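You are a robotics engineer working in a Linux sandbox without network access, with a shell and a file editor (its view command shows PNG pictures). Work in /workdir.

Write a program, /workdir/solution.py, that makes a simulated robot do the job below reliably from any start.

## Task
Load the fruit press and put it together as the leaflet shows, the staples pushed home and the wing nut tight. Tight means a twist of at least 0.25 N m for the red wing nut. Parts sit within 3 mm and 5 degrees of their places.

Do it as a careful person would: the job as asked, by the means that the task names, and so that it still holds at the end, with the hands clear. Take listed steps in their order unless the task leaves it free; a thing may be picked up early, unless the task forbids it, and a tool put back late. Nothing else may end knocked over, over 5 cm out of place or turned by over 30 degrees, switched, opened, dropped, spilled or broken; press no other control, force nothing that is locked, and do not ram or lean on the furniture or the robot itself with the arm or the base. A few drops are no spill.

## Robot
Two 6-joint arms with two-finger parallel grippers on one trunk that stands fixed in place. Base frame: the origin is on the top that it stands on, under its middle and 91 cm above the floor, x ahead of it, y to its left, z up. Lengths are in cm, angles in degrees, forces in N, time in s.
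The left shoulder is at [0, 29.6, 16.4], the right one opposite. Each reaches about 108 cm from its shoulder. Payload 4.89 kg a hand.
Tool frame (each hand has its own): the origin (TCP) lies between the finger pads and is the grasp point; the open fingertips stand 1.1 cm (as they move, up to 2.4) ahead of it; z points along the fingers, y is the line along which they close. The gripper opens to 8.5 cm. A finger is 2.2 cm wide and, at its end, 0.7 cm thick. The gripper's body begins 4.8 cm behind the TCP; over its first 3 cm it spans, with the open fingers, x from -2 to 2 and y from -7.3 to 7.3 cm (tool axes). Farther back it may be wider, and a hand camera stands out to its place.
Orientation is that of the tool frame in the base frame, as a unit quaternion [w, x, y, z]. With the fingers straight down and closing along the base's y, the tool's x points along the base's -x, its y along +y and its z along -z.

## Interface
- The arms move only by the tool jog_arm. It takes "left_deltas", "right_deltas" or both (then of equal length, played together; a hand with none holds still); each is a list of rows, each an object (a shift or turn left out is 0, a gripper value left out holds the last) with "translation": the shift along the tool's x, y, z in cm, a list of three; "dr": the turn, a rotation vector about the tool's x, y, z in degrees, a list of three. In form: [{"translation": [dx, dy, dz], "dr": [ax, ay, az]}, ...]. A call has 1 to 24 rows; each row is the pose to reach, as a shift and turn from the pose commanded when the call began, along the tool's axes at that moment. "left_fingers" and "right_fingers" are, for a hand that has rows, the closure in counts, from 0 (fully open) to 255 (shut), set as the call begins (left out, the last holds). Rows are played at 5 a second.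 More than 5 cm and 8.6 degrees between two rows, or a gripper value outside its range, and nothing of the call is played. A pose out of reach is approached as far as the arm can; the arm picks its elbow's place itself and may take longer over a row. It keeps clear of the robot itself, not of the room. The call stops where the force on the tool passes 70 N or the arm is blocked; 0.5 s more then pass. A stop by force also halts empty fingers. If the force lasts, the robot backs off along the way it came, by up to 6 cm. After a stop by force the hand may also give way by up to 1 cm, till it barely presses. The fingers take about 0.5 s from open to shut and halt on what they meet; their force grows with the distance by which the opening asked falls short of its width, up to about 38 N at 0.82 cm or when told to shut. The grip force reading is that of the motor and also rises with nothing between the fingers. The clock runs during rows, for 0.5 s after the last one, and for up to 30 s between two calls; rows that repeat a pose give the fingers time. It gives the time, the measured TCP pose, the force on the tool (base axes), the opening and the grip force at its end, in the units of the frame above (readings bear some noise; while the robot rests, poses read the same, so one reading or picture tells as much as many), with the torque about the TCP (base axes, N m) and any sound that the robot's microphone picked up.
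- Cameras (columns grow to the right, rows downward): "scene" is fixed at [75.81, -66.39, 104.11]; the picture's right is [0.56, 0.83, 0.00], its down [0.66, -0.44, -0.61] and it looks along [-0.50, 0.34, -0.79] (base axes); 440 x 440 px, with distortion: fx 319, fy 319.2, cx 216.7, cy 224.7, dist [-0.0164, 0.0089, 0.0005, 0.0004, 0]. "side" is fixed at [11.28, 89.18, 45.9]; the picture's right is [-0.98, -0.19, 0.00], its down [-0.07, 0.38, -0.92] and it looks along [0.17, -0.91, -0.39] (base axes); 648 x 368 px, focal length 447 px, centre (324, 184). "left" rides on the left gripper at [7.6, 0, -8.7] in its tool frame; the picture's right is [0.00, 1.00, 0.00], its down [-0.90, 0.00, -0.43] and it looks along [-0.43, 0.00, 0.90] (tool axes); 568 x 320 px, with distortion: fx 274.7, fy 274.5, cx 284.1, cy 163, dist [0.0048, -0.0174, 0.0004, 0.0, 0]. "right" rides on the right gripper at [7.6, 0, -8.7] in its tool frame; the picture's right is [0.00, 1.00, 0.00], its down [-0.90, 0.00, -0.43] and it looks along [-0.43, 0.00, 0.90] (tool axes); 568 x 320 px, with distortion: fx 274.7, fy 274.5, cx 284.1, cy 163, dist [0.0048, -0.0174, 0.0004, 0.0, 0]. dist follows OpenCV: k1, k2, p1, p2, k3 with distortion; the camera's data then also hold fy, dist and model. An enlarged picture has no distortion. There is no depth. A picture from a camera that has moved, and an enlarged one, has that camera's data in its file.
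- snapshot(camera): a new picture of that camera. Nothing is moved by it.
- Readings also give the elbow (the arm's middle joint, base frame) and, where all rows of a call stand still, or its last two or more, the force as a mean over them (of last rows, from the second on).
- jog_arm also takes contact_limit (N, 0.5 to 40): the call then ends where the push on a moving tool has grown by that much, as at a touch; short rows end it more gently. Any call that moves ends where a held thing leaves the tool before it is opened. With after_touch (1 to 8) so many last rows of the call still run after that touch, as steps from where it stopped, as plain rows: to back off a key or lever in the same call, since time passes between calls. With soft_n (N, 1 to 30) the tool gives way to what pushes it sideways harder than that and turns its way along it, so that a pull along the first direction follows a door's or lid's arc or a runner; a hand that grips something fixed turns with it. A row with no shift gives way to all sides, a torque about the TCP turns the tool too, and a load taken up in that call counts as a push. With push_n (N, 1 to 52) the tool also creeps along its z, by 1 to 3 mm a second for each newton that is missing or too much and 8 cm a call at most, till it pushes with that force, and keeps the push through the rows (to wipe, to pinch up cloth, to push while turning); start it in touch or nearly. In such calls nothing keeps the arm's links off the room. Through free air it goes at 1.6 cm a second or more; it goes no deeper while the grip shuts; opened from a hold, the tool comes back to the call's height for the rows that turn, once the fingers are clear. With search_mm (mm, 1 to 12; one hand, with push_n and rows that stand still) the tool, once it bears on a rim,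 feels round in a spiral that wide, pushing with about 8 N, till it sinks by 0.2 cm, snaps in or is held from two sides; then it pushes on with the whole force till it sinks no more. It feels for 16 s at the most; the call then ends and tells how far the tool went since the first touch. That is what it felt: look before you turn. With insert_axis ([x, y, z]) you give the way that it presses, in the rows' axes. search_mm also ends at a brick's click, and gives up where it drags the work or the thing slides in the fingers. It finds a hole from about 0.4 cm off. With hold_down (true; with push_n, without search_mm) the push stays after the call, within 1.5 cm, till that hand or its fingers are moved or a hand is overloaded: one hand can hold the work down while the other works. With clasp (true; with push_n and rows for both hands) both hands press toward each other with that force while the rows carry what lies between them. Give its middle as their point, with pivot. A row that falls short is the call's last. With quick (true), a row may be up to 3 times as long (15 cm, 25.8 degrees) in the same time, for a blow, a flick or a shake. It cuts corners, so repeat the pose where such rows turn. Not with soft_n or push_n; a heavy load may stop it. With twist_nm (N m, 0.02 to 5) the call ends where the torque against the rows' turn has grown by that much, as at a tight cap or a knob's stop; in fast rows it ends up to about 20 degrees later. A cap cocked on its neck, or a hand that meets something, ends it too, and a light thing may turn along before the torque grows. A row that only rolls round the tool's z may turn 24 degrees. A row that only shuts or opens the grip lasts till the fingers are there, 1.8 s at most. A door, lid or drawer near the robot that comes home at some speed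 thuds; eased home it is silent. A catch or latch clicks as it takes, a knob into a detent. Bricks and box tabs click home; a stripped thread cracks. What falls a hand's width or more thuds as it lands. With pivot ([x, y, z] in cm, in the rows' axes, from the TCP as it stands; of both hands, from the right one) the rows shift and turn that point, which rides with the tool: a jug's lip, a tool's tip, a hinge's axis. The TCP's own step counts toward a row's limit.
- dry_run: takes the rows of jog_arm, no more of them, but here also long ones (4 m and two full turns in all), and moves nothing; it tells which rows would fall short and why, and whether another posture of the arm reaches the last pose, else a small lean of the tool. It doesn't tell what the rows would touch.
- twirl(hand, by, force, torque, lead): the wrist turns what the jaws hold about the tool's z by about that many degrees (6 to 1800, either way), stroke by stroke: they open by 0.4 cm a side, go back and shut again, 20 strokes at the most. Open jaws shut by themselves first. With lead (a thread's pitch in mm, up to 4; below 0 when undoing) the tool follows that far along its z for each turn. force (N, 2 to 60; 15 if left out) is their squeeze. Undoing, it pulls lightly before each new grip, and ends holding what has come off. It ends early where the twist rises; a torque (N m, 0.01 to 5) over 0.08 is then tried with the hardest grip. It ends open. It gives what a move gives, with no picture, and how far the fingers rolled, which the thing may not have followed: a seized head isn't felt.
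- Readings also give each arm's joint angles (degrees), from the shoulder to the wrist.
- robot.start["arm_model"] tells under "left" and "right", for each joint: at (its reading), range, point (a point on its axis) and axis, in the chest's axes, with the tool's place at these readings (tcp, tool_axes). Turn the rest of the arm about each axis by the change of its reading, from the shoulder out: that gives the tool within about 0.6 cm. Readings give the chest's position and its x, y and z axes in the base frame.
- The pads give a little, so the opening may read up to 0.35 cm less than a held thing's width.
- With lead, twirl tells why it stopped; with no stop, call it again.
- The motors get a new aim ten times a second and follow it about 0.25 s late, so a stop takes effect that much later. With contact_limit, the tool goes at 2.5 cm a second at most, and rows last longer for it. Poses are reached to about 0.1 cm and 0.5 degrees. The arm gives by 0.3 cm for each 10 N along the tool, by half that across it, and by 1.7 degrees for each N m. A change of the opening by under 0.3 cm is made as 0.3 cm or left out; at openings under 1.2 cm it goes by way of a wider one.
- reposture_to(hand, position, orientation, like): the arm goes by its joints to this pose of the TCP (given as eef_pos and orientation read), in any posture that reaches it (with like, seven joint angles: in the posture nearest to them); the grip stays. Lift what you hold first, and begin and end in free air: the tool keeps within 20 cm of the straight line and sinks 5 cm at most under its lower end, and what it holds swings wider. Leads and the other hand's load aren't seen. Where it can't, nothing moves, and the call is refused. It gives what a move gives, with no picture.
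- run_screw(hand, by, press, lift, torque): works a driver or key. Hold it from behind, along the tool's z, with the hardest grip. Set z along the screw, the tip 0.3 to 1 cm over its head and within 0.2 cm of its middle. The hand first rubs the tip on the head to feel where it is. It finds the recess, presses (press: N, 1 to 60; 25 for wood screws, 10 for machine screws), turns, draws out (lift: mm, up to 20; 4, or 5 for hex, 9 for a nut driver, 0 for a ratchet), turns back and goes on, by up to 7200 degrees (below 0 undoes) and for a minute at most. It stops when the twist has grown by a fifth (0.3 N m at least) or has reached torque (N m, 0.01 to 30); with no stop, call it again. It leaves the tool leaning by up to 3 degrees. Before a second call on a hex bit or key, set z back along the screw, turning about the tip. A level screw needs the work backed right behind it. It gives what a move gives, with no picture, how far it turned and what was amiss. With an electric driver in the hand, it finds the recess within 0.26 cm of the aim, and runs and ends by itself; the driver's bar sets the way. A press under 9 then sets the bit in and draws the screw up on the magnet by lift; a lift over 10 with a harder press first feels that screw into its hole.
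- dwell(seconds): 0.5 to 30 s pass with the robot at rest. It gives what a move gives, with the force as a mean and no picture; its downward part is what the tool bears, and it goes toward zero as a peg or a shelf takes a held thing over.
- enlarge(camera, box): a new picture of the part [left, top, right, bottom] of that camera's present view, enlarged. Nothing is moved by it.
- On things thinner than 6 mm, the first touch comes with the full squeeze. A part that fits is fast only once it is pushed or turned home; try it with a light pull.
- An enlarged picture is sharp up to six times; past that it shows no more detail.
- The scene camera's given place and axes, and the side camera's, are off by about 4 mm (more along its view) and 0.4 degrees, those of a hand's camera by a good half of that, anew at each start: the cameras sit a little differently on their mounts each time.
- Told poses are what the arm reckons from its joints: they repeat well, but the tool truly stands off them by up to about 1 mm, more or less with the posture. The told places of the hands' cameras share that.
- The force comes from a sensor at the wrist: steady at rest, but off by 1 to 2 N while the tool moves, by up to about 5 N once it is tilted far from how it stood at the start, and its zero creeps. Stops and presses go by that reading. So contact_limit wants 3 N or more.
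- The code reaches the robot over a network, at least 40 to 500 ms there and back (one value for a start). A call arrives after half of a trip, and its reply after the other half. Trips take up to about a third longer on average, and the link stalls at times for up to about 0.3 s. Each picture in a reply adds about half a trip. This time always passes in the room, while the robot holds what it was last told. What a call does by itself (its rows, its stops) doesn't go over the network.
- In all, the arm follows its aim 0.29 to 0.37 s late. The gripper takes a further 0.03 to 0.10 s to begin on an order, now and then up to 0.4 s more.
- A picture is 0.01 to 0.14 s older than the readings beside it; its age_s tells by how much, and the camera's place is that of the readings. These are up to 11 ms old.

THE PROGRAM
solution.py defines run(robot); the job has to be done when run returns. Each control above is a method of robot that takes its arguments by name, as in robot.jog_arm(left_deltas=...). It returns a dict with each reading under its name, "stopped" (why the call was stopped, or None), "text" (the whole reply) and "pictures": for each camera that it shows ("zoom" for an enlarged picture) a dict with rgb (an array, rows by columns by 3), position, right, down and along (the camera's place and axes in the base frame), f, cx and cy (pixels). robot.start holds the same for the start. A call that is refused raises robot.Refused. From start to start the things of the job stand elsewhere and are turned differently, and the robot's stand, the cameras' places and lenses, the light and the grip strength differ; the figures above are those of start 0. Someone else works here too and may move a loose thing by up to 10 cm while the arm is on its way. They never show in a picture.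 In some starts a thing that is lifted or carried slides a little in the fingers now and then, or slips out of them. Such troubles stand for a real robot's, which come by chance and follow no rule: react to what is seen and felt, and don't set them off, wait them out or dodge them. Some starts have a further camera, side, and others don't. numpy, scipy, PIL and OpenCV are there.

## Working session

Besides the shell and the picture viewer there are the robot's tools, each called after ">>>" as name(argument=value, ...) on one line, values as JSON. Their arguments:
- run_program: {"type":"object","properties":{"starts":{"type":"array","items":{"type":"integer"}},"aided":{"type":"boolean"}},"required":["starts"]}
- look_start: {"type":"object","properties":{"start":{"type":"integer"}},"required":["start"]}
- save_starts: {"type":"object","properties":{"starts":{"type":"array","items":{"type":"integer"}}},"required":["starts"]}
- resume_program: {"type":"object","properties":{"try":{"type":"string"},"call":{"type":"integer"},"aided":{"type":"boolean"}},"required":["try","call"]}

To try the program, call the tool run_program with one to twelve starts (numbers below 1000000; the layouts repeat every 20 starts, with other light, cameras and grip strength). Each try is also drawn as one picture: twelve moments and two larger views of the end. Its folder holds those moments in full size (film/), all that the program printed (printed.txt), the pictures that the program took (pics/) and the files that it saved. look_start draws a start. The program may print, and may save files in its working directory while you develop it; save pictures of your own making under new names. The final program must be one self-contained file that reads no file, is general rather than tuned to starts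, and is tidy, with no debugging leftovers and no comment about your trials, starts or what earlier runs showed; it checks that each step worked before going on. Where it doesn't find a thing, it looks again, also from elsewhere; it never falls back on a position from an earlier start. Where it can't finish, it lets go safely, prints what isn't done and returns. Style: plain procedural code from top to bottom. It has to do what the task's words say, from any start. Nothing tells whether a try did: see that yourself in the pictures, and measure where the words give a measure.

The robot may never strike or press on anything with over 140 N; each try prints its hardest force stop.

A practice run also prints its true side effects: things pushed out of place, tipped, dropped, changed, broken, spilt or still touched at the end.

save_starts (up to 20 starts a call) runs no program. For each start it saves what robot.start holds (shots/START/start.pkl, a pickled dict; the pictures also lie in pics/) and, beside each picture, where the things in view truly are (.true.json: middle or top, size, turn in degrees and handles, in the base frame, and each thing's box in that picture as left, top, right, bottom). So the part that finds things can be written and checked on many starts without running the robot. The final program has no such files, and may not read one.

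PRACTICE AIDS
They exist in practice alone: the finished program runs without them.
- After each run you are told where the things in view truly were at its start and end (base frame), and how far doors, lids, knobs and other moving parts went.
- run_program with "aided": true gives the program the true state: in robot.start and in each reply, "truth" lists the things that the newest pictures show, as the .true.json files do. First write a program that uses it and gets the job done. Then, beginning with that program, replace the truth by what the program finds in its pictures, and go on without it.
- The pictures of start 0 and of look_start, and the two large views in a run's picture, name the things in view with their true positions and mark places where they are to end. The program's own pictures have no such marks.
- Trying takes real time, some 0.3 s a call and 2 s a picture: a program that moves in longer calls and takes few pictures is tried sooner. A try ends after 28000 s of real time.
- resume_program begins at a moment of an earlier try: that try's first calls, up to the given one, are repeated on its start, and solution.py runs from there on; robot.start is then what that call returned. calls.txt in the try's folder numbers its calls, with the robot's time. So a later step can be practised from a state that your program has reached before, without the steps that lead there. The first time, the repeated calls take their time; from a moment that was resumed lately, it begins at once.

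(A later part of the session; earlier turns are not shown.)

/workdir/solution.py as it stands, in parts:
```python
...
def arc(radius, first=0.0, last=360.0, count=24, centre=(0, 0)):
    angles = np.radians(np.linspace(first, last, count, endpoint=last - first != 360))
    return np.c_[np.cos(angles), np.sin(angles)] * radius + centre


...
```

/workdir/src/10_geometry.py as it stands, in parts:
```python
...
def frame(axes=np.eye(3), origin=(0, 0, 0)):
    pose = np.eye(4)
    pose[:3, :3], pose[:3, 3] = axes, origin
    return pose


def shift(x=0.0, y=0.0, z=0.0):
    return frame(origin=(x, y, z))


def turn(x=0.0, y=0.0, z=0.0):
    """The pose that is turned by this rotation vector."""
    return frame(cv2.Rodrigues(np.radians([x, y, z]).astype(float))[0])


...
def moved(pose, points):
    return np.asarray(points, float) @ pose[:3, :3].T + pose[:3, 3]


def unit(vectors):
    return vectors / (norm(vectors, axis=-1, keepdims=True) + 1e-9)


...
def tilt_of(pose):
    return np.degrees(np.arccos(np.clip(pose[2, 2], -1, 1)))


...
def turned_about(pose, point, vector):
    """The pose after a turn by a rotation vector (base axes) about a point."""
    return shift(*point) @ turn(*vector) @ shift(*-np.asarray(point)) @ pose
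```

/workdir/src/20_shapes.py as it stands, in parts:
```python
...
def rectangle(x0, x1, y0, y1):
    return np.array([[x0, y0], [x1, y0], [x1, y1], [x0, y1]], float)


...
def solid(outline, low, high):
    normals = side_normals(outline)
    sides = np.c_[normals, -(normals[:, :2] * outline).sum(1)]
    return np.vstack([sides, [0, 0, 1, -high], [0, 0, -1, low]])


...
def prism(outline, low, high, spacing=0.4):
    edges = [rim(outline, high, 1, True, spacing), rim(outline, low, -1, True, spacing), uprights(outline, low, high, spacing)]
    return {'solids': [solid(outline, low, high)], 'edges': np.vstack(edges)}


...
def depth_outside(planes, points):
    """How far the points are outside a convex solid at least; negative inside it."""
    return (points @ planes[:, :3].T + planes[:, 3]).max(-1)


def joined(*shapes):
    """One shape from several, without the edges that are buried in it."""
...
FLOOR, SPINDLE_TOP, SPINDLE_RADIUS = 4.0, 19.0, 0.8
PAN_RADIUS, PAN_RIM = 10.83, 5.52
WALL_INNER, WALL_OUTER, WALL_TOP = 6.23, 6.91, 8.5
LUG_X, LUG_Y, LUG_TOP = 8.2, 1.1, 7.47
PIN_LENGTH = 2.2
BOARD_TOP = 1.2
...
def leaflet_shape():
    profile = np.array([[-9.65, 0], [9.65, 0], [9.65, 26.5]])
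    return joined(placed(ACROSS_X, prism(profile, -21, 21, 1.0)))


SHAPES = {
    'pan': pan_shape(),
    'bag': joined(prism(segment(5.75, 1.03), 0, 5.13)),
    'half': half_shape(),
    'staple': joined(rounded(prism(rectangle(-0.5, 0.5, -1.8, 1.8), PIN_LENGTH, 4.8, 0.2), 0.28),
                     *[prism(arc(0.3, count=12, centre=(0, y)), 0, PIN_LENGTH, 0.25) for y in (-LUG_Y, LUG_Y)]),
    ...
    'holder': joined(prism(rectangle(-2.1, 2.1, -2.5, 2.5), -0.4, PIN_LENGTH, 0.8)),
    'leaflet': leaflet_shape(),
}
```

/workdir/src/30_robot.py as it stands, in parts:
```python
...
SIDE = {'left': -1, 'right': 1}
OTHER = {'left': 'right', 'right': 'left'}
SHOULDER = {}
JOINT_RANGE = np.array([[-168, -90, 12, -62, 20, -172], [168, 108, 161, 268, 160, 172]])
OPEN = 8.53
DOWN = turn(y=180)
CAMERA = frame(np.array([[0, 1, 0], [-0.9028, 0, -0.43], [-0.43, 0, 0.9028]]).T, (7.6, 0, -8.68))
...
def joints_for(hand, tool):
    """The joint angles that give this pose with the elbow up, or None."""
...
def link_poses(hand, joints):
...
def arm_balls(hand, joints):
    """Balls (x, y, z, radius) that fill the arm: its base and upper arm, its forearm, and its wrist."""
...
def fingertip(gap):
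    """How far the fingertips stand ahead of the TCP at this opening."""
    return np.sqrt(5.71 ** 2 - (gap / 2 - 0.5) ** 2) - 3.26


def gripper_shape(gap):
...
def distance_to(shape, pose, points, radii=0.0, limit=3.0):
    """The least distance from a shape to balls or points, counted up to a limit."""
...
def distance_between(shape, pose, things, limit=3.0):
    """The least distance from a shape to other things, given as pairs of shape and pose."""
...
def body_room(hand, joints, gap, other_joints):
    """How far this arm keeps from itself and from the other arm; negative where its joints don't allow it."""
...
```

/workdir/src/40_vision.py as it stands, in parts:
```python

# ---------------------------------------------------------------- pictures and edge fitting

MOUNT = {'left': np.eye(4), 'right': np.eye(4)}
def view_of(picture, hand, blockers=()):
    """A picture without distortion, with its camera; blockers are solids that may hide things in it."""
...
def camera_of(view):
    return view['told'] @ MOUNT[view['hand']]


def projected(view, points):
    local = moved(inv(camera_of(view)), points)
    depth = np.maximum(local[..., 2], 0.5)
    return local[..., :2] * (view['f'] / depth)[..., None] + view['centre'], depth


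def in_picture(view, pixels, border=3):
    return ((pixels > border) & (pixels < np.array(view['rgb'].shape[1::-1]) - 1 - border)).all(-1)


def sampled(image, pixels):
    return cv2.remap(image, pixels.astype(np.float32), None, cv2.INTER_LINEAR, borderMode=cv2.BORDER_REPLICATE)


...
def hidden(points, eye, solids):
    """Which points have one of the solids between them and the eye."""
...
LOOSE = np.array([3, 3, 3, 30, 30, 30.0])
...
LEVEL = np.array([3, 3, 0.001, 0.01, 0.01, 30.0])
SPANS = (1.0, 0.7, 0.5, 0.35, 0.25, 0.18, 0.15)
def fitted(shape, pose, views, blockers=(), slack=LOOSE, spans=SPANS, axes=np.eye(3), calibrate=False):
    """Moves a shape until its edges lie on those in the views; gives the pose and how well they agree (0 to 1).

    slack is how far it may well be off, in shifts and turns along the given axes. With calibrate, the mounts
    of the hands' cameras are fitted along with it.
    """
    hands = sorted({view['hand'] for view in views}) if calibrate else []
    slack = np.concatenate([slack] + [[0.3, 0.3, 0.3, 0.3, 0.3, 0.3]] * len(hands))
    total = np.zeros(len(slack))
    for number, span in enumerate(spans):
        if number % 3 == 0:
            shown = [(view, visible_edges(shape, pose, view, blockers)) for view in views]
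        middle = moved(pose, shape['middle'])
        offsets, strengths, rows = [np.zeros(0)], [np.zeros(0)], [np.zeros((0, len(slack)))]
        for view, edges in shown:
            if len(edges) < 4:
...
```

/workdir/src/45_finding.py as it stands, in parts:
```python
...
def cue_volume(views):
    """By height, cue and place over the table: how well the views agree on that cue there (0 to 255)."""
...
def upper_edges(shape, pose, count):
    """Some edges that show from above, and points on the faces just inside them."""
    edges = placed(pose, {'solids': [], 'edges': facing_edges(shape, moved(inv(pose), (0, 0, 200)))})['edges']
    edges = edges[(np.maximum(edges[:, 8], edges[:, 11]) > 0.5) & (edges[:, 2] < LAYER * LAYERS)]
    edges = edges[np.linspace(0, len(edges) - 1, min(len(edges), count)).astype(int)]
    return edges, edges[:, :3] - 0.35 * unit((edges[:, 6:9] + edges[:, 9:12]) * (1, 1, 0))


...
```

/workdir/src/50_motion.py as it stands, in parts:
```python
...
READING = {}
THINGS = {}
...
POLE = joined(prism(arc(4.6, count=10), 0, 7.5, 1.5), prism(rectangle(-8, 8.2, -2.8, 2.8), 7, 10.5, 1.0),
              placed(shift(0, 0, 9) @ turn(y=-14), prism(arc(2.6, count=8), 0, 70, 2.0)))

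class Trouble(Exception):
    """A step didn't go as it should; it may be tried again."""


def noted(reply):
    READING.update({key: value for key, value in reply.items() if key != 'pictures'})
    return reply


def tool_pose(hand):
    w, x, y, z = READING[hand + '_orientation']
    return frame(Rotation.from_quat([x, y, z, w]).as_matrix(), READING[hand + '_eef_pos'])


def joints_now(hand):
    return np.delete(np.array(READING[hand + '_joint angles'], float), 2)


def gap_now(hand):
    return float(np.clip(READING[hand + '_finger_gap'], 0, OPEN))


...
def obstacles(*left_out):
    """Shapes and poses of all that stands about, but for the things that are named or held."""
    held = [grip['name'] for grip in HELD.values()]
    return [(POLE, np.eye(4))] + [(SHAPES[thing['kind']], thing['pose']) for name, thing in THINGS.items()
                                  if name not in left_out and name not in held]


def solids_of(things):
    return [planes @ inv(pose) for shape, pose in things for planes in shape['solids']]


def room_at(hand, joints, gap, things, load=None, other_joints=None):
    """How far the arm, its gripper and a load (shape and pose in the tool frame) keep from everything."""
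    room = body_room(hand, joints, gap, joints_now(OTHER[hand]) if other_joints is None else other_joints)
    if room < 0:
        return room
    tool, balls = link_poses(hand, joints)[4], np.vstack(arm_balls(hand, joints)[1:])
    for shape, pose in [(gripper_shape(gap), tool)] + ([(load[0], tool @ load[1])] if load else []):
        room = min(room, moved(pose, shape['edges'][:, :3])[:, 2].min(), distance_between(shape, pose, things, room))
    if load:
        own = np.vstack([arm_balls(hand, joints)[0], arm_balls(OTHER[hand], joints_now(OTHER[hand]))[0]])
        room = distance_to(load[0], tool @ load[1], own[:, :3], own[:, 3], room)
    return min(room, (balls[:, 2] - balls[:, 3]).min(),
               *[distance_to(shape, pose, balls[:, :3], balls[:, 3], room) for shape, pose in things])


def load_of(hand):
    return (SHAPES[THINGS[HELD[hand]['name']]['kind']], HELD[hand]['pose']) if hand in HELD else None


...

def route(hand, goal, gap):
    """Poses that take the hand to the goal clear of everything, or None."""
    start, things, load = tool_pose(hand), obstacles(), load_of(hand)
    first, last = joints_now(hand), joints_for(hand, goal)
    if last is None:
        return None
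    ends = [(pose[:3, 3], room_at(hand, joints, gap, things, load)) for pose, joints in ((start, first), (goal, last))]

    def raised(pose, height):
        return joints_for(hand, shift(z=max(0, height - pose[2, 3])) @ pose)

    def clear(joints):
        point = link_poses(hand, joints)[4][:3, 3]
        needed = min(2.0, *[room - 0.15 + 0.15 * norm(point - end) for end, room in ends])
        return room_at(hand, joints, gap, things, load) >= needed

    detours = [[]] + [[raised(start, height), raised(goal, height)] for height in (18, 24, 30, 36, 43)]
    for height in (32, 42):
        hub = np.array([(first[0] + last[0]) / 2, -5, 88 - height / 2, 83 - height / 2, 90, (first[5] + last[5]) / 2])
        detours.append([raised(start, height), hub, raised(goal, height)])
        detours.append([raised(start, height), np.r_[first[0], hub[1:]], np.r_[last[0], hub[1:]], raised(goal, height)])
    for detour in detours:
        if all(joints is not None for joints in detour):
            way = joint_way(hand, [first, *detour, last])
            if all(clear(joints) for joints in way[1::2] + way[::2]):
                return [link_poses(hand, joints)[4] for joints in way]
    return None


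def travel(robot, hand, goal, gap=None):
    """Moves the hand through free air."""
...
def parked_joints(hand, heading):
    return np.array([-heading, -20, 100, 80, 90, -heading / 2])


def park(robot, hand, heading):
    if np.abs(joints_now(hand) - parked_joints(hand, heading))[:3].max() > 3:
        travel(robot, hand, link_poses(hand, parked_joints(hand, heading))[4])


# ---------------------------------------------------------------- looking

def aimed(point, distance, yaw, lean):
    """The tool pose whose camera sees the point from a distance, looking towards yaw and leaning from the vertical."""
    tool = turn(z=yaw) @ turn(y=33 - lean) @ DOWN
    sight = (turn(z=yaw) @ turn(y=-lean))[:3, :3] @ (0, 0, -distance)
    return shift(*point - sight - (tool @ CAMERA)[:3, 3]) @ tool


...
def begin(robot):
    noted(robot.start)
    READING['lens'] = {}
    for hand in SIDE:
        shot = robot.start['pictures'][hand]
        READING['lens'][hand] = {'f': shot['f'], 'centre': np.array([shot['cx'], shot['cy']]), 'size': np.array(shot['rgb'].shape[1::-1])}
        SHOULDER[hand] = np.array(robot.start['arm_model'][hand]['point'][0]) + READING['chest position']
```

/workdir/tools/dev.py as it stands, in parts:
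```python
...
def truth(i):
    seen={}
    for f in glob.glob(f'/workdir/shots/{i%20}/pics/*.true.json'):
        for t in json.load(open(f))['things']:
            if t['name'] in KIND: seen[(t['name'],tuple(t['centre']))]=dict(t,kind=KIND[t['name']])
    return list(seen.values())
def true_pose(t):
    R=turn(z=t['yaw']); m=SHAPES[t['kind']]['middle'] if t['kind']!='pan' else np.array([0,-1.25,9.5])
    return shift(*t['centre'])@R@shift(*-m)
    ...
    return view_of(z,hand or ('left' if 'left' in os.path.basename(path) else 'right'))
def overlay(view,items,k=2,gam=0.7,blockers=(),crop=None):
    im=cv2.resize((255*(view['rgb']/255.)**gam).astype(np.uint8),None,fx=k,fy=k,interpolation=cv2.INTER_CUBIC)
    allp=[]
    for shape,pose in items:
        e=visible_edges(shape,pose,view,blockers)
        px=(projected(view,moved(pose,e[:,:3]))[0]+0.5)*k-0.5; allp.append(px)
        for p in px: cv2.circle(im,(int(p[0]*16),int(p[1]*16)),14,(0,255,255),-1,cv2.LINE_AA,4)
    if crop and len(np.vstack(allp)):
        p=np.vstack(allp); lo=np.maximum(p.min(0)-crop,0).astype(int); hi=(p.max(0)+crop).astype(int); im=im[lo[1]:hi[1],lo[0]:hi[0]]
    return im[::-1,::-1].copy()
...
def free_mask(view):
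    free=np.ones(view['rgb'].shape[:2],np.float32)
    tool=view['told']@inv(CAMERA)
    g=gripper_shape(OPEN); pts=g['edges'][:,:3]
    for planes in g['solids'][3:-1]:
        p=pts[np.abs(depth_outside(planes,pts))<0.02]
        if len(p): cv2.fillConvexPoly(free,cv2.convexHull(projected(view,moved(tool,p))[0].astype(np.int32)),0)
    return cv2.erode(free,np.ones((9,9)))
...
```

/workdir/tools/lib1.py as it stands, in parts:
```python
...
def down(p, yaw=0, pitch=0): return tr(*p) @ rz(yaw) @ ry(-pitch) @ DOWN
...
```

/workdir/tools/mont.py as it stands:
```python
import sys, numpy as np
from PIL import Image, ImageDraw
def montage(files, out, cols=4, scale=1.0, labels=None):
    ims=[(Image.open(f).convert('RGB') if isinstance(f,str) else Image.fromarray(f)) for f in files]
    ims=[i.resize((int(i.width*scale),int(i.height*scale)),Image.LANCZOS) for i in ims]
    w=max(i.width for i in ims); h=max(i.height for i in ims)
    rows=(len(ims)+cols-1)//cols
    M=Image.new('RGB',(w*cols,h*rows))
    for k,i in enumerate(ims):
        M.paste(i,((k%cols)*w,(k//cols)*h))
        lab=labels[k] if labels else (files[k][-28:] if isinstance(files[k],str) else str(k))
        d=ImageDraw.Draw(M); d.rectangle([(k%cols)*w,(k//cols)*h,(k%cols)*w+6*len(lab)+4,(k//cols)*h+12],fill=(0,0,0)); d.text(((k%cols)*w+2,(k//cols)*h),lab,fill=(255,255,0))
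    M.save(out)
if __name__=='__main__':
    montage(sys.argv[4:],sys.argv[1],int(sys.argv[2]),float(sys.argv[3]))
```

```bash
cd /workdir && cat > /tmp/a.py <<'E'
exec(open('/workdir/tools/dev.py').read())
hand='left'
READING['right_joint angles']=np.insert(parked_joints('right',60),2,0)
UNSEEN=joined(prism(rectangle(14,90,-70,70),0,20,6),prism(rectangle(56,90,-32,32),20,29,6))
things=[(POLE,np.eye(4)),(UNSEEN,np.eye(4))]
cells=np.array([(x,y,3.) for x in range(10,62,4) for y in range(-2,54,4) if np.hypot(x-6,y-42)>11 and not(x>52 and y<20) and np.hypot(x-35,y)>11])
base={'hand':hand,'f':275.,'centre':np.array([284,160.]),'rgb':np.zeros((320,568,3))}
base['told']=np.eye(4); FREE=free_mask(base)
C=[]
cube = solid(arc(1.05, count=8), -0.9, 0.9)
for x in range(16,53,6):
  for y in range(8,45,6):
    for yaw in range(-180,180,30):
      for lean in (15,30):
        G=aimed(np.array([x,y,0.]),44,yaw,lean); J=joints_for(hand,G)
        if J is None or abs(J[5])>160 or room_at(hand,J,OPEN,things)<2.5: continue
        v=dict(base,told=G@CAMERA); px,d=projected(v,cells); eye=v['told'][:3,3]
        ok=in_picture(v,px,25)&(sampled(cv2.erode(FREE,np.ones((25,25))),px[None])[0]>0.5)
        B=np.vstack(arm_balls(hand,J)[:2]); u=unit(eye-cells); rel=B[None,:,:3]-cells[:,None]; t=np.clip((rel*u[:,None]).sum(2),0,norm(eye-cells,axis=1)[:,None])
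        ok&=(norm(rel-t[...,None]*u[:,None],axis=2)-B[:,3]).min(1)>1
        C.append(((x,y,yaw,lean),ok*np.clip(40/d,0,1)**1.5,u,J))
print(len(C))
def value(S):
    w=np.array([c[1] for c in S]); u=np.array([c[2] for c in S])
    sim=np.exp(-(norm(u[:,None]-u[None],axis=3)/0.45)**2)
    eff=(w**2/np.maximum((sim*w[None]).sum(1),1e-6)*(w>0)*w**0.5).sum(0)
    return (1-np.exp(-eff/1.6)).mean(),eff
S=[]
for k in range(7): S.append(max(C,key=lambda c:value(S+[c])[0]))
for r in range(2):
    for k in range(7): S[k]=max(C,key=lambda c:value(S[:k]+S[k+1:]+[c])[0])
for c in sorted(S,key=lambda c:c[3][5]): print(c[0],c[3].round())
e=value(S)[1]; n=sum(c[1]>0 for c in S); print(value(S)[0],np.percentile(e,[0,5,25,50]),np.bincount(n)); print(cells[n<3][:,:2].tolist())
E
python3 /tmp/a.py
```

```text
798
(22, 26, -90, 30) [ -47.  -60.  127.   69.   92. -137.]
(46, 26, -90, 30) [ -16.  -15.  112.   97.   93. -106.]
(40, 14, -30, 30) [ 18. -30. 119.  86.  91. -12.]
(16, 14, -30, 30) [ 56. -48. 125.  74.  89.  26.]
(46, 20, 90, 30) [ 27.   4.  94. 100.  87. 117.]
(22, 20, 90, 30) [ 46. -17. 113.  98.  88. 136.]
(34, 32, 150, 30) [  5. -11. 109. 101.  89. 155.]
0.822970185425203 [1.   1.76 2.47 3.01] [ 0  1 10 34 55 38  6  1]
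[[10.0, -2.0], [10.0, 18.0], [14.0, -2.0], [14.0, 50.0], [18.0, 46.0], [18.0, 50.0], [22.0, 50.0], [46.0, 50.0], [54.0, 50.0], [58.0, 22.0], [58.0, 50.0]]
```

```bash
cd /workdir && python3 - <<'E'
s=open('src/50_motion.py').read()
a=s.index("def room_at"); b=s.index("def load_of")
s=s[:a]+'''def hand_room(tool, gap, things, load=None):
    """How far the gripper and its load (shape and pose in the tool frame) keep from the table and the things."""
    room = 3.0
    for shape, pose in [(gripper_shape(gap), tool)] + ([(load[0], tool @ load[1])] if load else []):
        room = min(moved(pose, shape['edges'][:, :3])[:, 2].min(), distance_between(shape, pose, things, room))
    return room


def arm_room(hand, joints, gap, things, other_joints, load=None):
    """How far the arm keeps from the table and the things, and arm and load from the robot itself."""
    room = body_room(hand, joints, gap, other_joints)
    if room < 0:
        return room
    balls = np.vstack(arm_balls(hand, joints)[1:])
    if load:
        own = np.vstack([arm_balls(hand, joints)[0], *arm_balls(OTHER[hand], other_joints)])
        room = distance_to(load[0], link_poses(hand, joints)[4] @ load[1], own[:, :3], own[:, 3], room)
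    return min(room, (balls[:, 2] - balls[:, 3]).min(),
               *[distance_to(shape, pose, balls[:, :3], balls[:, 3], room) for shape, pose in things])


def room_at(hand, joints, gap, things, load=None):
    room = arm_room(hand, joints, gap, things, joints_now(OTHER[hand]), load)
    return room if room < 0 else min(room, hand_room(link_poses(hand, joints)[4], gap, things, load))


'''+s[b:]
s=s[:s.index("# ---------------------------------------------------------------- looking")].rstrip()+'\n'
s=s.replace('''def route(hand, goal, gap):
    """Poses that take the hand to the goal clear of everything, or None."""
    start, things, load = tool_pose(hand), obstacles(), load_of(hand)''','''def route(hand, goal, gap):
    """Poses that take the hand to the goal clear of everything and above all that is loose, or None."""
    start, things, load = tool_pose(hand), obstacles() + [(LOW_AIR, np.eye(4))], load_of(hand)''')
s=s.replace('''class Trouble(Exception):''','''LOW_AIR = joined(prism(rectangle(14, 90, -62, 62), 0, 8.0, 50))


class Trouble(Exception):''').replace("2.0)))\n\n\nLOW_AIR","2.0)))\nLOW_AIR")
s=s.replace("def park(robot, hand, heading):","def park(robot, hand, heading=60):")
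open('src/50_motion.py','w').write(s)
s=open('src/40_vision.py').read()
s=s.replace("[[0.3, 0.3, 0.3, 0.3, 0.3, 0.3]] * len(hands)","[np.full(6, 0.5)] * len(hands)")
open('src/40_vision.py','w').write(s)
s=open('src/20_shapes.py').read()
s=s.replace("    'leaflet': leaflet_shape(),\n","    'leaflet': leaflet_shape(),\n    'unseen': joined(prism(rectangle(14, 90, -70, 70), 0, 20, 50), prism(rectangle(56, 90, -32, 32), 20, 29, 50)),\n")
open('src/20_shapes.py','w').write(s)
E
cat > src/55_looking.py <<'E'


# ---------------------------------------------------------------- looking

# Where the left camera aims for the survey, and the heading from which it looks; mirrored for the right one.
STATIONS = [(22, 26, -90), (46, 26, -90), (40, 14, -30), (16, 14, -30), (46, 20, 90), (22, 20, 90), (34, 40, 110), (34, 32, 150)]
TWINS = {'half': shift(z=WALL_TOP) @ turn(y=180), 'block': shift(z=1.2) @ turn(y=90) @ shift(z=-1.2)}
FIXED = np.full(6, 0.001)
FAIR = 0.25


class Lost(Trouble):
    """A thing isn't where it was last seen."""


def begin(robot):
    noted(robot.start)
    READING['lens'] = {}
    for hand in SIDE:
        shot = robot.start['pictures'][hand]
        READING['lens'][hand] = {'f': shot['f'], 'centre': np.array([shot['cx'], shot['cy']]), 'size': np.array(shot['rgb'].shape[1::-1])}
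        SHOULDER[hand] = np.array(robot.start['arm_model'][hand]['point'][0]) + READING['chest position']


def shape_of(name):
    return SHAPES[THINGS[name]['kind']]


def middle_of(name):
    return moved(THINGS[name]['pose'], shape_of(name)['middle'])


def points_of(name):
    return moved(THINGS[name]['pose'], shape_of(name)['edges'][:, :3])


def solids_but(name):
    return solids_of([(POLE, np.eye(4))] + [(shape_of(other), thing['pose']) for other, thing in THINGS.items() if other != name])


def aimed(point, distance, yaw, lean):
    """The tool pose whose camera sees the point from a distance, looking towards yaw and leaning from the vertical."""
    tool = turn(z=yaw) @ turn(y=33 - lean) @ DOWN
    sight = (turn(z=yaw) @ turn(y=-lean))[:3, :3] @ (0, 0, -distance)
    return shift(*point - sight - (tool @ CAMERA)[:3, 3]) @ tool


def robot_solids(hand, joints):
    """The solids of the robot that may come before this hand's camera."""
    other, cube = OTHER[hand], solid(arc(1.05, count=8), -0.9, 0.9)
    balls = np.vstack([*arm_balls(hand, joints)[:2], *arm_balls(other, joints_now(other))])
    arms = [np.c_[cube[:, :3], cube[:, 3] * ball[3] - cube[:, :3] @ ball[:3]] for ball in balls]
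    return arms + solids_of([(gripper_shape(gap_now(other)), tool_pose(other))])


def blockers_now(hand):
    return robot_solids(hand, joints_now(hand)) + solids_of([(gripper_shape(gap_now(hand)), tool_pose(hand))])[:-1]


def wide_picture(robot, hand):
    """The whole view of a hand's camera, with a mask of where the robot is out of the way."""
    view = view_of(robot.snapshot(camera=hand)['pictures'][hand], hand, blockers_now(hand))
    camera, size = camera_of(view), view['rgb'].shape[1::-1]
    pixels = np.dstack(np.meshgrid(*[np.arange(4, count, 8) for count in size]))
    rays = np.dstack([(pixels - view['centre']) / view['f'], np.ones(pixels.shape[:2])]).reshape(-1, 3) @ camera[:3, :3].T
    ends = camera[:3, 3] + rays * (camera[2, 3] / np.maximum(-rays[:, 2:], 0.2))
    free = ~hidden(ends, camera[:3, 3], view['blockers'] + POLE['solids']).reshape(pixels.shape[:2])
    view['free'] = cv2.erode(cv2.resize(free.astype(np.float32), size), np.ones((7, 7)))
    return view


def picture(robot, hand, points, margin=1.5):
    """A view from the hand's camera, enlarged to the points with a margin (cm) around them."""
    lens = READING['lens'][hand]
    local = moved(inv(tool_pose(hand) @ CAMERA @ MOUNT[hand]), points)
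    depth = np.maximum(local[:, 2:], 3)
    pixels, spare = local[:, :2] / depth * lens['f'] + lens['centre'], margin * lens['f'] / np.median(depth)
    low, high = np.clip(pixels.min(0) - spare, 0, lens['size']), np.clip(pixels.max(0) + spare, 0, lens['size'])
    size = lens['size'] * np.clip(((high - low) / lens['size']).max(), 1 / 6, 1)
    corner = np.clip((low + high - size) / 2, 0, lens['size'] - size)
    if size[0] > 0.92 * lens['size'][0]:
        return wide_picture(robot, hand)
    box = np.r_[corner, corner + size].round().astype(int).tolist()
    return view_of(robot.enlarge(camera=hand, box=box)['pictures']['zoom'], hand, blockers_now(hand))


def take_viewpoint(robot, hand, points, distance, eyes=(), lean=35, hiding=(), keep_from=()):
    """Takes the hand's camera to where it sees the points, from another side than the given eyes; tells whether it could.

    hiding are solids that shouldn't come between; keep_from are joint angles that the other arm is yet to take.
    """
    middle, things, options = (points.min(0) + points.max(0)) / 2, obstacles() + [(LOW_AIR, np.eye(4))], []
    for yaw in range(-180, 180, 20):
        for steeper, farther in ((0, 0), (12, 0), (24, 0), (0, 8), (16, 8)):
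            tool = aimed(middle, distance + farther, yaw, lean - steeper)
            joints, eye = joints_for(hand, tool), (tool @ CAMERA)[:3, 3]
            if joints is not None and (joints > JOINT_RANGE[0] + 5).all() and (joints < JOINT_RANGE[1] - 5).all():
                apart = min([1.0] + [norm(unit(eye - middle) - unit(other - middle)) for other in eyes])
                options.append((apart - steeper / 120 - farther / 60 - np.abs(joints - joints_now(hand)).max() / 900, tool, joints))
    best = None
    for merit, tool, joints in sorted(options, key=lambda option: -option[0]):
        if best and merit < best[0]:
            break
        if room_at(hand, joints, OPEN, things) > 2 and all(body_room(hand, joints, OPEN, other) > 2 for other in keep_from):
            eye, some = (tool @ CAMERA)[:3, 3], points[::len(points) // 20 + 1]
            merit -= 1.5 * hidden(some, eye, list(hiding) + robot_solids(hand, joints)).mean()
            if (not best or merit > best[0]) and route(hand, tool, OPEN):
                best = merit, tool
    if best:
        travel(robot, hand, best[1], OPEN)
    return best is not None


def views_around(robot, hand, name, count, distance):
    views = []
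    while len(views) < count and take_viewpoint(robot, hand, points_of(name), distance, [camera_of(view)[:3, 3] for view in views],
                                                hiding=solids_but(name)):
        views.append(picture(robot, hand, points_of(name)))
    return views


def set_pan(pose):
    """Notes where the pan stands, and with it all that is on it."""
    for thing in THINGS.values():
        if 'seat' in thing:
            thing['pose'] = pose @ inv(THINGS['pan']['pose']) @ thing['pose']
    THINGS['pan']['pose'] = pose


def best_fit(name, views, starts, slack=LOOSE, spans=SPANS, axes=np.eye(3)):
    """The best of the fits from several starting poses."""
    blockers = solids_but(name)
    return max((fitted(shape_of(name), pose, views, blockers, slack, spans, axes) for pose in starts), key=lambda fit: fit[1])


def agreement(name, view):
    return best_fit(name, [view], [THINGS[name]['pose']], FIXED, (0.25,))[1]


def colour_match(volume, kind, pose):
    cells = ((upper_edges(SHAPES[kind], pose, 40)[1] - (*CORNER, 0)) / (CELL, CELL, LAYER)).round().astype(int) + (RIM, RIM, 0)
    i, j, layer = np.clip(cells, 0, np.array(volume.shape)[[2, 3, 0]] - 1).T
    return volume[layer, BINS + 1 + list(COLOURS).index(KINDS[kind][1]), i, j].mean() / 255


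def stands_free(kind, pose):
    """Whether a thing could lie so: on the table or a board, and in no other thing."""
    others = [(shape_of(name), thing['pose']) for name, thing in THINGS.items() if thing['kind'] not in ('holder', 'unseen')]
    lowest = moved(pose, SHAPES[kind]['edges'][:, :3])[:, 2].min()
    apart = all(norm(moved(pose, SHAPES[kind]['middle']) - middle_of(name)) > 0.5 * SHAPES[kind]['reach'] + 1
                for name, thing in THINGS.items() if thing['kind'] == kind)
    return apart and -0.6 < lowest < 2.7 and distance_between(SHAPES[kind], pose, others + [(POLE, np.eye(4))]) > -0.5


def blank_out(volume, name):
    """Takes the cues that a thing accounts for out of the volume."""
    points, mask = points_of(name), np.zeros(volume.shape[2:], np.uint8)
    cells = ((points[:, :2] - CORNER) / CELL + RIM).round().astype(np.int32)[:, ::-1]
    kind = THINGS[name]['kind']
    if kind in ('board', 'half'):
        mask[tuple(np.clip(cells[:, ::-1], 0, np.array(mask.shape) - 1).T)] = 1
        mask = cv2.dilate(mask, np.ones((3, 3)))
    else:
        cv2.fillConvexPoly(mask, cv2.convexHull(cells), 1)
    volume[:int(points[:, 2].max() / LAYER) + 2, :BINS + 1, mask > 0] //= 2 if kind == 'board' else 8


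def locate(volume, views, kind, rests):
    """Adds to the known things those of this kind that the views show."""
    names = [name for name in ([kind] if KINDS[kind][0] == 1 else [kind + ' 1', kind + ' 2']) if name not in THINGS]
    shape, blockers, fits = SHAPES[kind], solids_but(None), []
    slack = LOOSE if kind in TASK else LEVEL
    for _, group in likely_poses(volume, kind, 12 if kind in ('half', 'block', 'staple', 'leaflet') else 5, rests) if names else []:
        near = [view for view in views if in_picture(view, projected(view, moved(group[0], shape['middle']))[0], -4 * shape['reach'])]
        pose = max((fitted(shape, pose, near, blockers, slack, (0.8, 0.5, 0.35)) for pose in group), key=lambda fit: fit[1])[0]
        pose, score = fitted(shape, pose, near, blockers, slack, (0.5, 0.35, 0.3))
        fits.append((score * (0.3 + 0.7 * colour_match(volume, kind, pose)), pose))
    for score, pose in sorted(fits, key=lambda fit: -fit[0]):
        if names and score > 0.12 and stands_free(kind, pose):
            THINGS[names[0]] = {'kind': kind, 'pose': pose, 'score': score}
            blank_out(volume, names.pop(0))


def pan_in(views):
    """The pan's pose from wide views: first its rim, then the way that its spout points."""
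    shape = SHAPES['pan']
    rough = [fitted(shape, group[0], views, slack=LEVEL) for _, group in likely_poses(cue_volume(views), 'pan', 3, [turn()])]
    pose = max(rough, key=lambda fit: fit[1])[0]
    edges = shape['edges']
    spout = {**shape, 'edges': edges[edges[:, 1] < -11]}
    pose = max((pose @ turn(z=yaw) for yaw in range(0, 360, 2)), key=lambda pose: fitted(spout, pose, views, (), FIXED, (0.35,))[1])
    pose, score = fitted(shape, pose, views, solids_but('pan'), LEVEL)
    if score < 0.1:
        raise Lost('the pan is not to be seen')
    return pose


def sweep(robot, offset):
    """Wide views of the whole table from both hands."""
    views = []
    THINGS['unseen'] = {'kind': 'unseen', 'pose': np.eye(4)}
    for hand in SIDE:
        park(robot, OTHER[hand])
        for x, y, yaw in STATIONS:
            goal = aimed(np.array([x, -SIDE[hand] * y, 0]), 44, -SIDE[hand] * (yaw - offset), 30)
            if route(hand, goal, OPEN):
                travel(robot, hand, goal, OPEN)
                views.append(wide_picture(robot, hand))
    del THINGS['unseen']
    return views


def calibrate(robot, views):
    """Fits the mounts of both cameras, and the pan's pose, to views of the pan from all round."""
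    close = []
    for hand in ('right', 'left'):
        park(robot, OTHER[hand])
        close += views_around(robot, hand, 'pan', 5, 32)
    for _ in range(2):
        set_pan(fitted(SHAPES['pan'], THINGS['pan']['pose'], views + close, solids_but('pan'), LEVEL, calibrate=True)[0])


def take_stock(views, all_rests=False):
    """Finds in wide views all that isn't on the press."""
    for name in [name for name, thing in THINGS.items() if name != 'pan' and 'seat' not in thing]:
        del THINGS[name]
    volume = cue_volume(views)
    blank_out(volume, 'pan')
    for kind in list(KINDS)[1:]:
        locate(volume, views, kind, KINDS[kind][4][:4 if all_rests else 2 if kind == 'half' else 1])
    for name, thing in list(THINGS.items()):
        if thing['kind'] == 'staple' and 'seat' not in thing and tilt_of(thing['pose']) < 20:
            THINGS['holder of ' + name] = {'kind': 'holder', 'pose': thing['pose']}


def survey(robot, round_number):
    """Looks over the whole table; each round from a little elsewhere."""
    views = sweep(robot, (0, 15, -12)[round_number % 3])
    pose = pan_in(views)
    THINGS.setdefault('pan', {'kind': 'pan', 'pose': pose})
    set_pan(pose)
    if 'calibrated' not in READING:
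        set_pan(fitted(SHAPES['pan'], pose, views, slack=LEVEL, calibrate=True)[0])
        take_stock(views)
        calibrate(robot, views)
        READING['calibrated'] = True
    take_stock(views, round_number > 0)


def examine(robot, name):
    """Measures a thing's pose from close by; gives the views."""
    thing, views = THINGS[name], []
    for hand in sorted(SIDE, key=lambda hand: abs(norm(middle_of(name)[:2] - SHOULDER[hand][:2]) - 36)):
        if len(views) < 3:
            park(robot, OTHER[hand])
            views += views_around(robot, hand, name, 3 - len(views), 28)
    starts = [thing['pose']] + [thing['pose'] @ TWINS[kind] for kind in TWINS if kind == thing['kind']]
    starts += [turned_about(pose, middle_of(name), (*xy, 0)) for pose in starts for xy in arc(9, count=4)]
    thing['pose'], thing['score'] = best_fit(name, views, starts)
    if thing['score'] < FAIR:
        raise Lost('the %s is not where it was seen' % name)
    return views
E
cat > src/60_planning.py <<'E'


# ---------------------------------------------------------------- planning grasps

BACK = np.array([0, 0, -1.0])
PARKINGS = (60, 110, 160, 20)
HOVER = SPINDLE_TOP + 2.5

# In the leaflet's order: each kind's seats in the press frame, and the height above its seat from which it is set down.
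TASK = {
    'bag': ([turn(z=yaw) @ shift(z=FLOOR) for yaw in (0, 180)], 1.0),
    'half': ([turn(z=yaw) @ shift(z=FLOOR) for yaw in (0, 180)], 1.2),
    'staple': ([shift(x, 0, FLOOR + LUG_TOP - PIN_LENGTH) for x in (LUG_X, -LUG_X)], 2.9),
    'moon': ([turn(z=yaw) @ shift(z=9.2) for yaw in (0, 180)], 4.0),
    'block': ([shift(x, 0, 12.0) for x in (2.33, -2.33)], 1.2),
    'plate': ([shift(z=14.4)], 5.3),
    'washer': ([shift(z=16.8)], 2.9),
    'nut': ([shift(z=17.2)], 2.5),
}


def pinches(point, closing, pointing, width, tilts, cost=0.0):
    """Grasps whose fingertips reach as far as the point, tilted about the line along which they close."""
    grasps, closing, pointing = [], np.array(closing, float), np.array(pointing, float)
    for tilt in sorted({sign * tilt for tilt in tilts for sign in (1, -1)}):
        along = moved(turn(*tilt * closing), pointing)
        tip = point - 1.1 * abs(np.sin(np.radians(tilt))) * pointing
        for across in (closing, -closing):
            grasps.append({'pose': frame(np.c_[np.cross(across, along), across, along], tip - fingertip(width) * along),
                           'width': width, 'cost': cost + abs(tilt) / 150})
    return grasps


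def grasps_of(kind):
    x_axis, y_axis, grasps = (1, 0, 0), (0, 1, 0), []
    if kind == 'bag':
        for x in (0, 1.9, -1.9, 2.2, -2.2):
            far = np.sqrt(5.72 ** 2 - max(abs(x) - 1.1, 0) ** 2)
            grasps += pinches((x, (far + 1.02) / 2, 1.6), y_axis, BACK, far - 1.02, (0, 15, 20, 25, 30, 45), abs(x) / 10)
        for depth, pointing in ((4.0, (0, 1, 0)), (2.8, (0, -1, 0))):
            grasps += pinches((0, depth, 2.6), (0, 0, 1), pointing, 5.2, (0,), 0.2)
    if kind == 'half':
        for angle in np.linspace(14, 166, 8):
            outward = moved(turn(z=angle), x_axis)
            grasps += pinches(6.62 * outward + (0, 0, 5.9), outward, BACK, 0.8, (0, 20, 25, 30, 35, 45, 55, 65), abs(angle - 90) / 120)
    if kind == 'staple':
        grasps += pinches((0, 0, 3.55), x_axis, BACK, 1.0, (0,)) + pinches((0, 0, 2.9), y_axis, BACK, 3.6, (0, 45), 0.5)
    if kind == 'moon':
        for x in np.arange(-2, 2.1, 0.5):
            grasps += pinches((x, 3.17, 1.42), y_axis, BACK, 1.35, (0, 20, 25, 30, 35, 40), abs(x) / 20)
        grasps += pinches((0, 3.45, 0.25), y_axis, BACK, 5.1, (0, 30), 0.3)
    if kind == 'block':
        for roll, width, height in ((0, 2.2, 2.4), (90, 2.4, 2.2), (180, 2.2, 2.4), (270, 2.4, 2.2)):
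            closing, pointing = moved(turn(y=roll), [x_axis, BACK])
            for y in (0, 2.3, -2.3, 2.8, -2.8):
                grasps += pinches((0, y, 1.2) + (height / 2 - 0.35) * pointing, closing, pointing, width, (0, 10, 20, 45), abs(y) / 20)
    if kind in ('plate', 'washer'):
        for closing in arc(1, 0, 160, 9):
            grasps += pinches((0, 0, 1.0 if kind == 'plate' else -0.3), (*closing, 0), BACK, 3.4 if kind == 'plate' else 3.6, (0,))
    if kind == 'plate':
        grasps += [grasp for closing in arc(1, 0, 150, 6) for grasp in pinches((0, 0, 1.0), (*closing, 0), BACK, 3.4, (20, 35), 0.2)]
    if kind == 'nut':
        grasps += [grasp for closing in arc(1, 67.5, 112.5, 2) for grasp in pinches((0, 0, 0.8), (*closing, 0), BACK, 3.33, (0,))]
    return grasps


def likes_of(kind):
    """The changes of pose that leave a kind looking and fitting the same."""
    middle = SHAPES[kind]['middle']
    yaws = {'staple': 180, 'block': 180, 'plate': 30, 'washer': 30, 'nut': 30}.get(kind, 360)
    flips = (0, 180) if kind in ('bag', 'block', 'washer') else (0,)
    return [turn(z=yaw) @ turned_about(np.eye(4), middle, (0, flip, 0)) for yaw in range(0, 360, yaws) for flip in flips]


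def way_in(tool):
    """The poses from which the tool comes in to a grasp: high up, and a little way back along the fingers."""
    back = tool @ shift(z=-6)
    return shift(z=max(0, 13.5 - back[2, 3])) @ back, back


def lifted(pose, kind, height):
    """The pose of a thing when it is raised until its lowest point is at least at that height."""
    return shift(z=max(2.0, height - moved(pose, SHAPES[kind]['edges'][:, :3])[:, 2].min())) @ pose


def release_gap(grasp):
    return grasp['width'] + 0.6


def takeable(name, pose):
    """The grasps by which the gripper could take a thing at this pose, with their merit and opening."""
    things, found = obstacles(name), []
    for number, grasp in enumerate(GRASPS[THINGS[name]['kind']]):
        tool = pose @ grasp['pose']
        if tool[2, 2] < -0.35 and hand_room(tool, grasp['width'], things) > 0.1:
            for spare in (1.8, 1.0):
                room = min(hand_room(tool, grasp['width'] + spare, things + [(shape_of(name), pose)]),
                           hand_room(tool @ shift(z=-2), grasp['width'] + spare, things) - 0.1)
                if room > 0.15:
                    merit = min(room, 0.5) + spare / 4 - grasp['cost'] - 0.3 * READING['tried'].count((THINGS[name]['kind'], number))
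                    found.append({**grasp, 'number': number, 'opening': min(grasp['width'] + spare, OPEN), 'merit': merit})
                    break
    return found


def reach_room(hand, tools, gap, things, parkings):
    """The parking of the other arm that leaves this one room at all these tool poses, and that room."""
    ways = [joints_for(hand, tool) for tool in tools]
    if any(joints is None or (joints < JOINT_RANGE[0]).any() or (joints > JOINT_RANGE[1]).any() for joints in ways):
        return None, -9.0
    best = None, -9.0
    for parking in parkings:
        room = min(arm_room(hand, joints, gap, things, parked_joints(OTHER[hand], parking)) for joints in ways)
        if room > best[1] + 0.3:
            best = parking, room
        if room > 1.5:
            break
    return best


def plan_move(name, pose, grasps, goals, height=HOVER):
    """The best way to bring a thing from its pose to one of the goals by one of the grasps, or None."""
    kind, things, options, best = THINGS[name]['kind'], obstacles(name), [], None
    for grasp in grasps:
        for goal in goals:
            tool = goal @ grasp['pose']
            room = hand_room(tool, release_gap(grasp), things) if tool[2, 2] < -0.35 else -1
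            if room > 0.05:
                options.append((grasp['merit'] + 2 * min(room, 0.5), grasp, goal))
    taking = {}
    for merit, grasp, goal in sorted(options, key=lambda option: -option[0]):
        if best and merit < best['merit'] + 0.02:
            break
        start, end = pose @ grasp['pose'], goal @ grasp['pose']
        for hand in SIDE:
            if (hand, grasp['number']) not in taking:
                tools = [start, *way_in(start), lifted(pose, kind, 11) @ grasp['pose']]
                taking[hand, grasp['number']] = reach_room(hand, tools, grasp['opening'], things, PARKINGS)
            parking, room = taking[hand, grasp['number']]
            if room > 0.4:
                tools = [end, way_in(end)[0], lifted(goal, kind, height) @ grasp['pose']]
                room = min(room, reach_room(hand, tools, release_gap(grasp), things, (parking,))[1])
            total = merit - 0.2 * max(2 - room, 0) - 0.1 * (SIDE[hand] * start[1, 3] > 10) - 0.1 * (SIDE[hand] * end[1, 2] < -0.2)
            if room > 0.4 and (not best or total > best['merit']):
                best = {'hand': hand, 'grasp': grasp, 'goal': goal, 'parking': parking, 'merit': total}
    return best


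def free_spots(name):
    """Places on the table and the boards where there is room for a thing, the roomiest first."""
    boards = [thing['pose'] for thing in THINGS.values() if thing['kind'] == 'board']
    others = np.vstack([points_of(other) for other, thing in THINGS.items() if other != name and thing['kind'] != 'board'])
    radius, spots = {'half': 7.5, 'bag': 6.0, 'moon': 6.0}.get(THINGS[name]['kind'], 4.5), []
    for x in np.arange(18, 54, 2.0):
        for y in np.arange(-44, 45, 2.0):
            inset = max([-depth_outside(SHAPES['board']['solids'][0][:-2], moved(inv(board), (x, y, 0))) for board in boards] + [-99])
            room = min(norm(others[:, :2] - (x, y), axis=1).min(), norm(THINGS['pan']['pose'][:2, 3] - (x, y)) - PAN_RADIUS,
                       *[norm(SHOULDER[hand][:2] - (x, y)) - 18 for hand in SIDE])
            if abs(inset) > radius and room > radius + 1:
                spots.append((min(room, radius + 6) - 0.02 * norm(middle_of(name)[:2] - (x, y)), (x, y, BOARD_TOP * (inset > 0))))
    chosen = []
    for _, spot in sorted(spots, reverse=True):
        if all(norm(np.subtract(spot, other)) > 7 for other in chosen):
            chosen.append(spot)
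    return chosen[:5]


def standing(name, rests):
    """For each free spot, the poses in which a thing could be left there."""
    shape = shape_of(name)
    for spot in free_spots(name):
        for rest in rests:
            pose = rest @ shift(*-shape['middle'])
            pose = shift(z=-moved(pose, shape['edges'][:, :3])[:, 2].min()) @ pose
            poses = [shift(*spot) @ turn(z=yaw) @ pose for yaw in range(0, 360, 30)]
            yield [pose for pose in poses if distance_between(shape, shift(z=0.6) @ pose, obstacles(name)) > 0.5]


def plan_detour(name, grasps, goals):
    """A move that leaves a thing where it can be taken anew in a way that reaches one of the goals, or None."""
    kind = THINGS[name]['kind']
    rests = [turn(x=90), turn(x=-90)] if kind == 'block' and abs(THINGS[name]['pose'][2, 0]) > 0.7 else []
    for poses in standing(name, rests or [like for like in likes_of(kind)[:2] if kind in ('bag', 'block')] or [turn()]):
        for _ in range(3):
            move = plan_move(name, THINGS[name]['pose'], grasps, poses, 11)
            if move is None:
                break
            if plan_move(name, move['goal'], takeable(name, move['goal']), goals):
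                return move
            poses = [pose for pose in poses if pose is not move['goal']]
    return None


GRASPS = {kind: grasps_of(kind) for kind in TASK}
E
cat > /tmp/a.py <<'E'
exec(open('/workdir/tools/dev.py').read())
READING['tried']=[]
def setup(s):
    THINGS.clear(); n={}
    for t in truth(s):
        k=t['kind']; n[k]=n.get(k,0)+1; name=k if KINDS[k][0]==1 else '%s %d'%(k,n[k])
        P=true_pose(t) if k!='leaflet' else shift(*t['centre'][:2])@turn(z=t['yaw'])
        THINGS[name]={'kind':k,'pose':P,'tilt':t['tilt']}
        if k=='staple' : THINGS['holder of '+name]={'kind':'holder','pose':P}
    THINGS['board 1']={'kind':'board','pose':THINGS['washer']['pose']@shift(-10.4,1.5,-2)}
    a=max((THINGS['staple 1'],THINGS['staple 2']),key=lambda t:t['pose'][1,3])
    THINGS['board 2']={'kind':'board','pose':a['pose']@shift(9.57,9.93,-1.6)}
    for t in THINGS.values():
        if t.get('tilt'):
            t['pose']=shift(z=1.2-moved(t['pose'],SHAPES[t['kind']]['edges'][:,:3])[:,2].min())@t['pose']
for s in map(int,sys.argv[1:]):
    setup(s); pan=THINGS['pan']['pose']
    for kind,(seats,low) in TASK.items():
        seats=list(seats)
        for name in [n for n,t in THINGS.items() if t['kind']==kind]:
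            t0=time.time(); goals=[pan@q@l for q in seats for l in likes_of(kind)]
            G=takeable(name,THINGS[name]['pose']); m=plan_move(name,THINGS[name]['pose'],G,goals); how='direct'
            if m is None: how='DETOUR'; m=plan_detour(name,G,goals)
            k=0
            if m and how=='direct':
                k=int(np.argmin([norm(moved(pan@q,shape_of(name)['middle'])-moved(m['goal'],shape_of(name)['middle'])) for q in seats]))
            if m:
                g=m['grasp']; tool=m['goal']@g['pose']
                print(s,name,middle_of(name)[:2].round(),how,len(G),m['hand'],m['parking'],'tip',moved(g['pose'],(0,0,fingertip(g['width']))).round(1),'tilt %.0f'%(180-tilt_of(tool)),'room %.2f'%hand_room(tool,release_gap(g),obstacles(name)),'%.1fs'%(time.time()-t0))
            else: print(s,name,middle_of(name)[:2].round(),'NONE',len(G))
            THINGS[name]['pose']=pan@seats.pop(k)
E
python3 /tmp/a.py 0
```

```text
0 bag 1 [ 36. -49.] direct 106 right 60 tip [2.2 3.3 2.1] tilt 25 room 0.46 1.0s
0 bag 2 [ 35. -21.] direct 93 right 60 tip [-2.2  3.3  1.9] tilt 15 room 0.21 1.0s
0 half 1 [48. 35.] direct 108 left 60 tip [1.2 6.5 6.3] tilt 20 room 0.51 2.1s
0 half 2 [34. 26.] direct 108 left 60 tip [-1.2  6.5  6.3] tilt 20 room 0.51 2.5s
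0 staple 1 [25. 31.] direct 8 left 60 tip [0.  0.  3.6] tilt 0 room 0.33 0.3s
0 staple 2 [26. 36.] direct 8 right 160 tip [0.  0.  3.6] tilt 0 room 0.33 0.2s
0 moon 1 [ 18. -33.] direct 204 left 110 tip [-0.5  3.2  2. ] tilt 30 room 0.14 3.4s
0 moon 2 [ 17. -10.] direct 196 right 60 tip [-0.5  3.2  2. ] tilt 30 room 0.14 2.0s
0 block 1 [38. 41.] direct 65 left 60 tip [0.  2.3 0.5] tilt 10 room 0.37 1.6s
0 block 2 [14. 15.] direct 65 left 60 tip [0.  2.3 0.5] tilt 10 room 0.37 1.0s
0 plate [ 23. -47.] direct 66 right 60 tip [0.  0.  1.4] tilt 20 room 1.07 4.7s
0 washer [ 34. -42.] direct 18 right 60 tip [ 0.   0.  -0.3] tilt 0 room 0.38 1.2s
0 nut [ 34. -35.] direct 4 right 60 tip [0.  0.  0.8] tilt 0 room 0.88 0.3s
```

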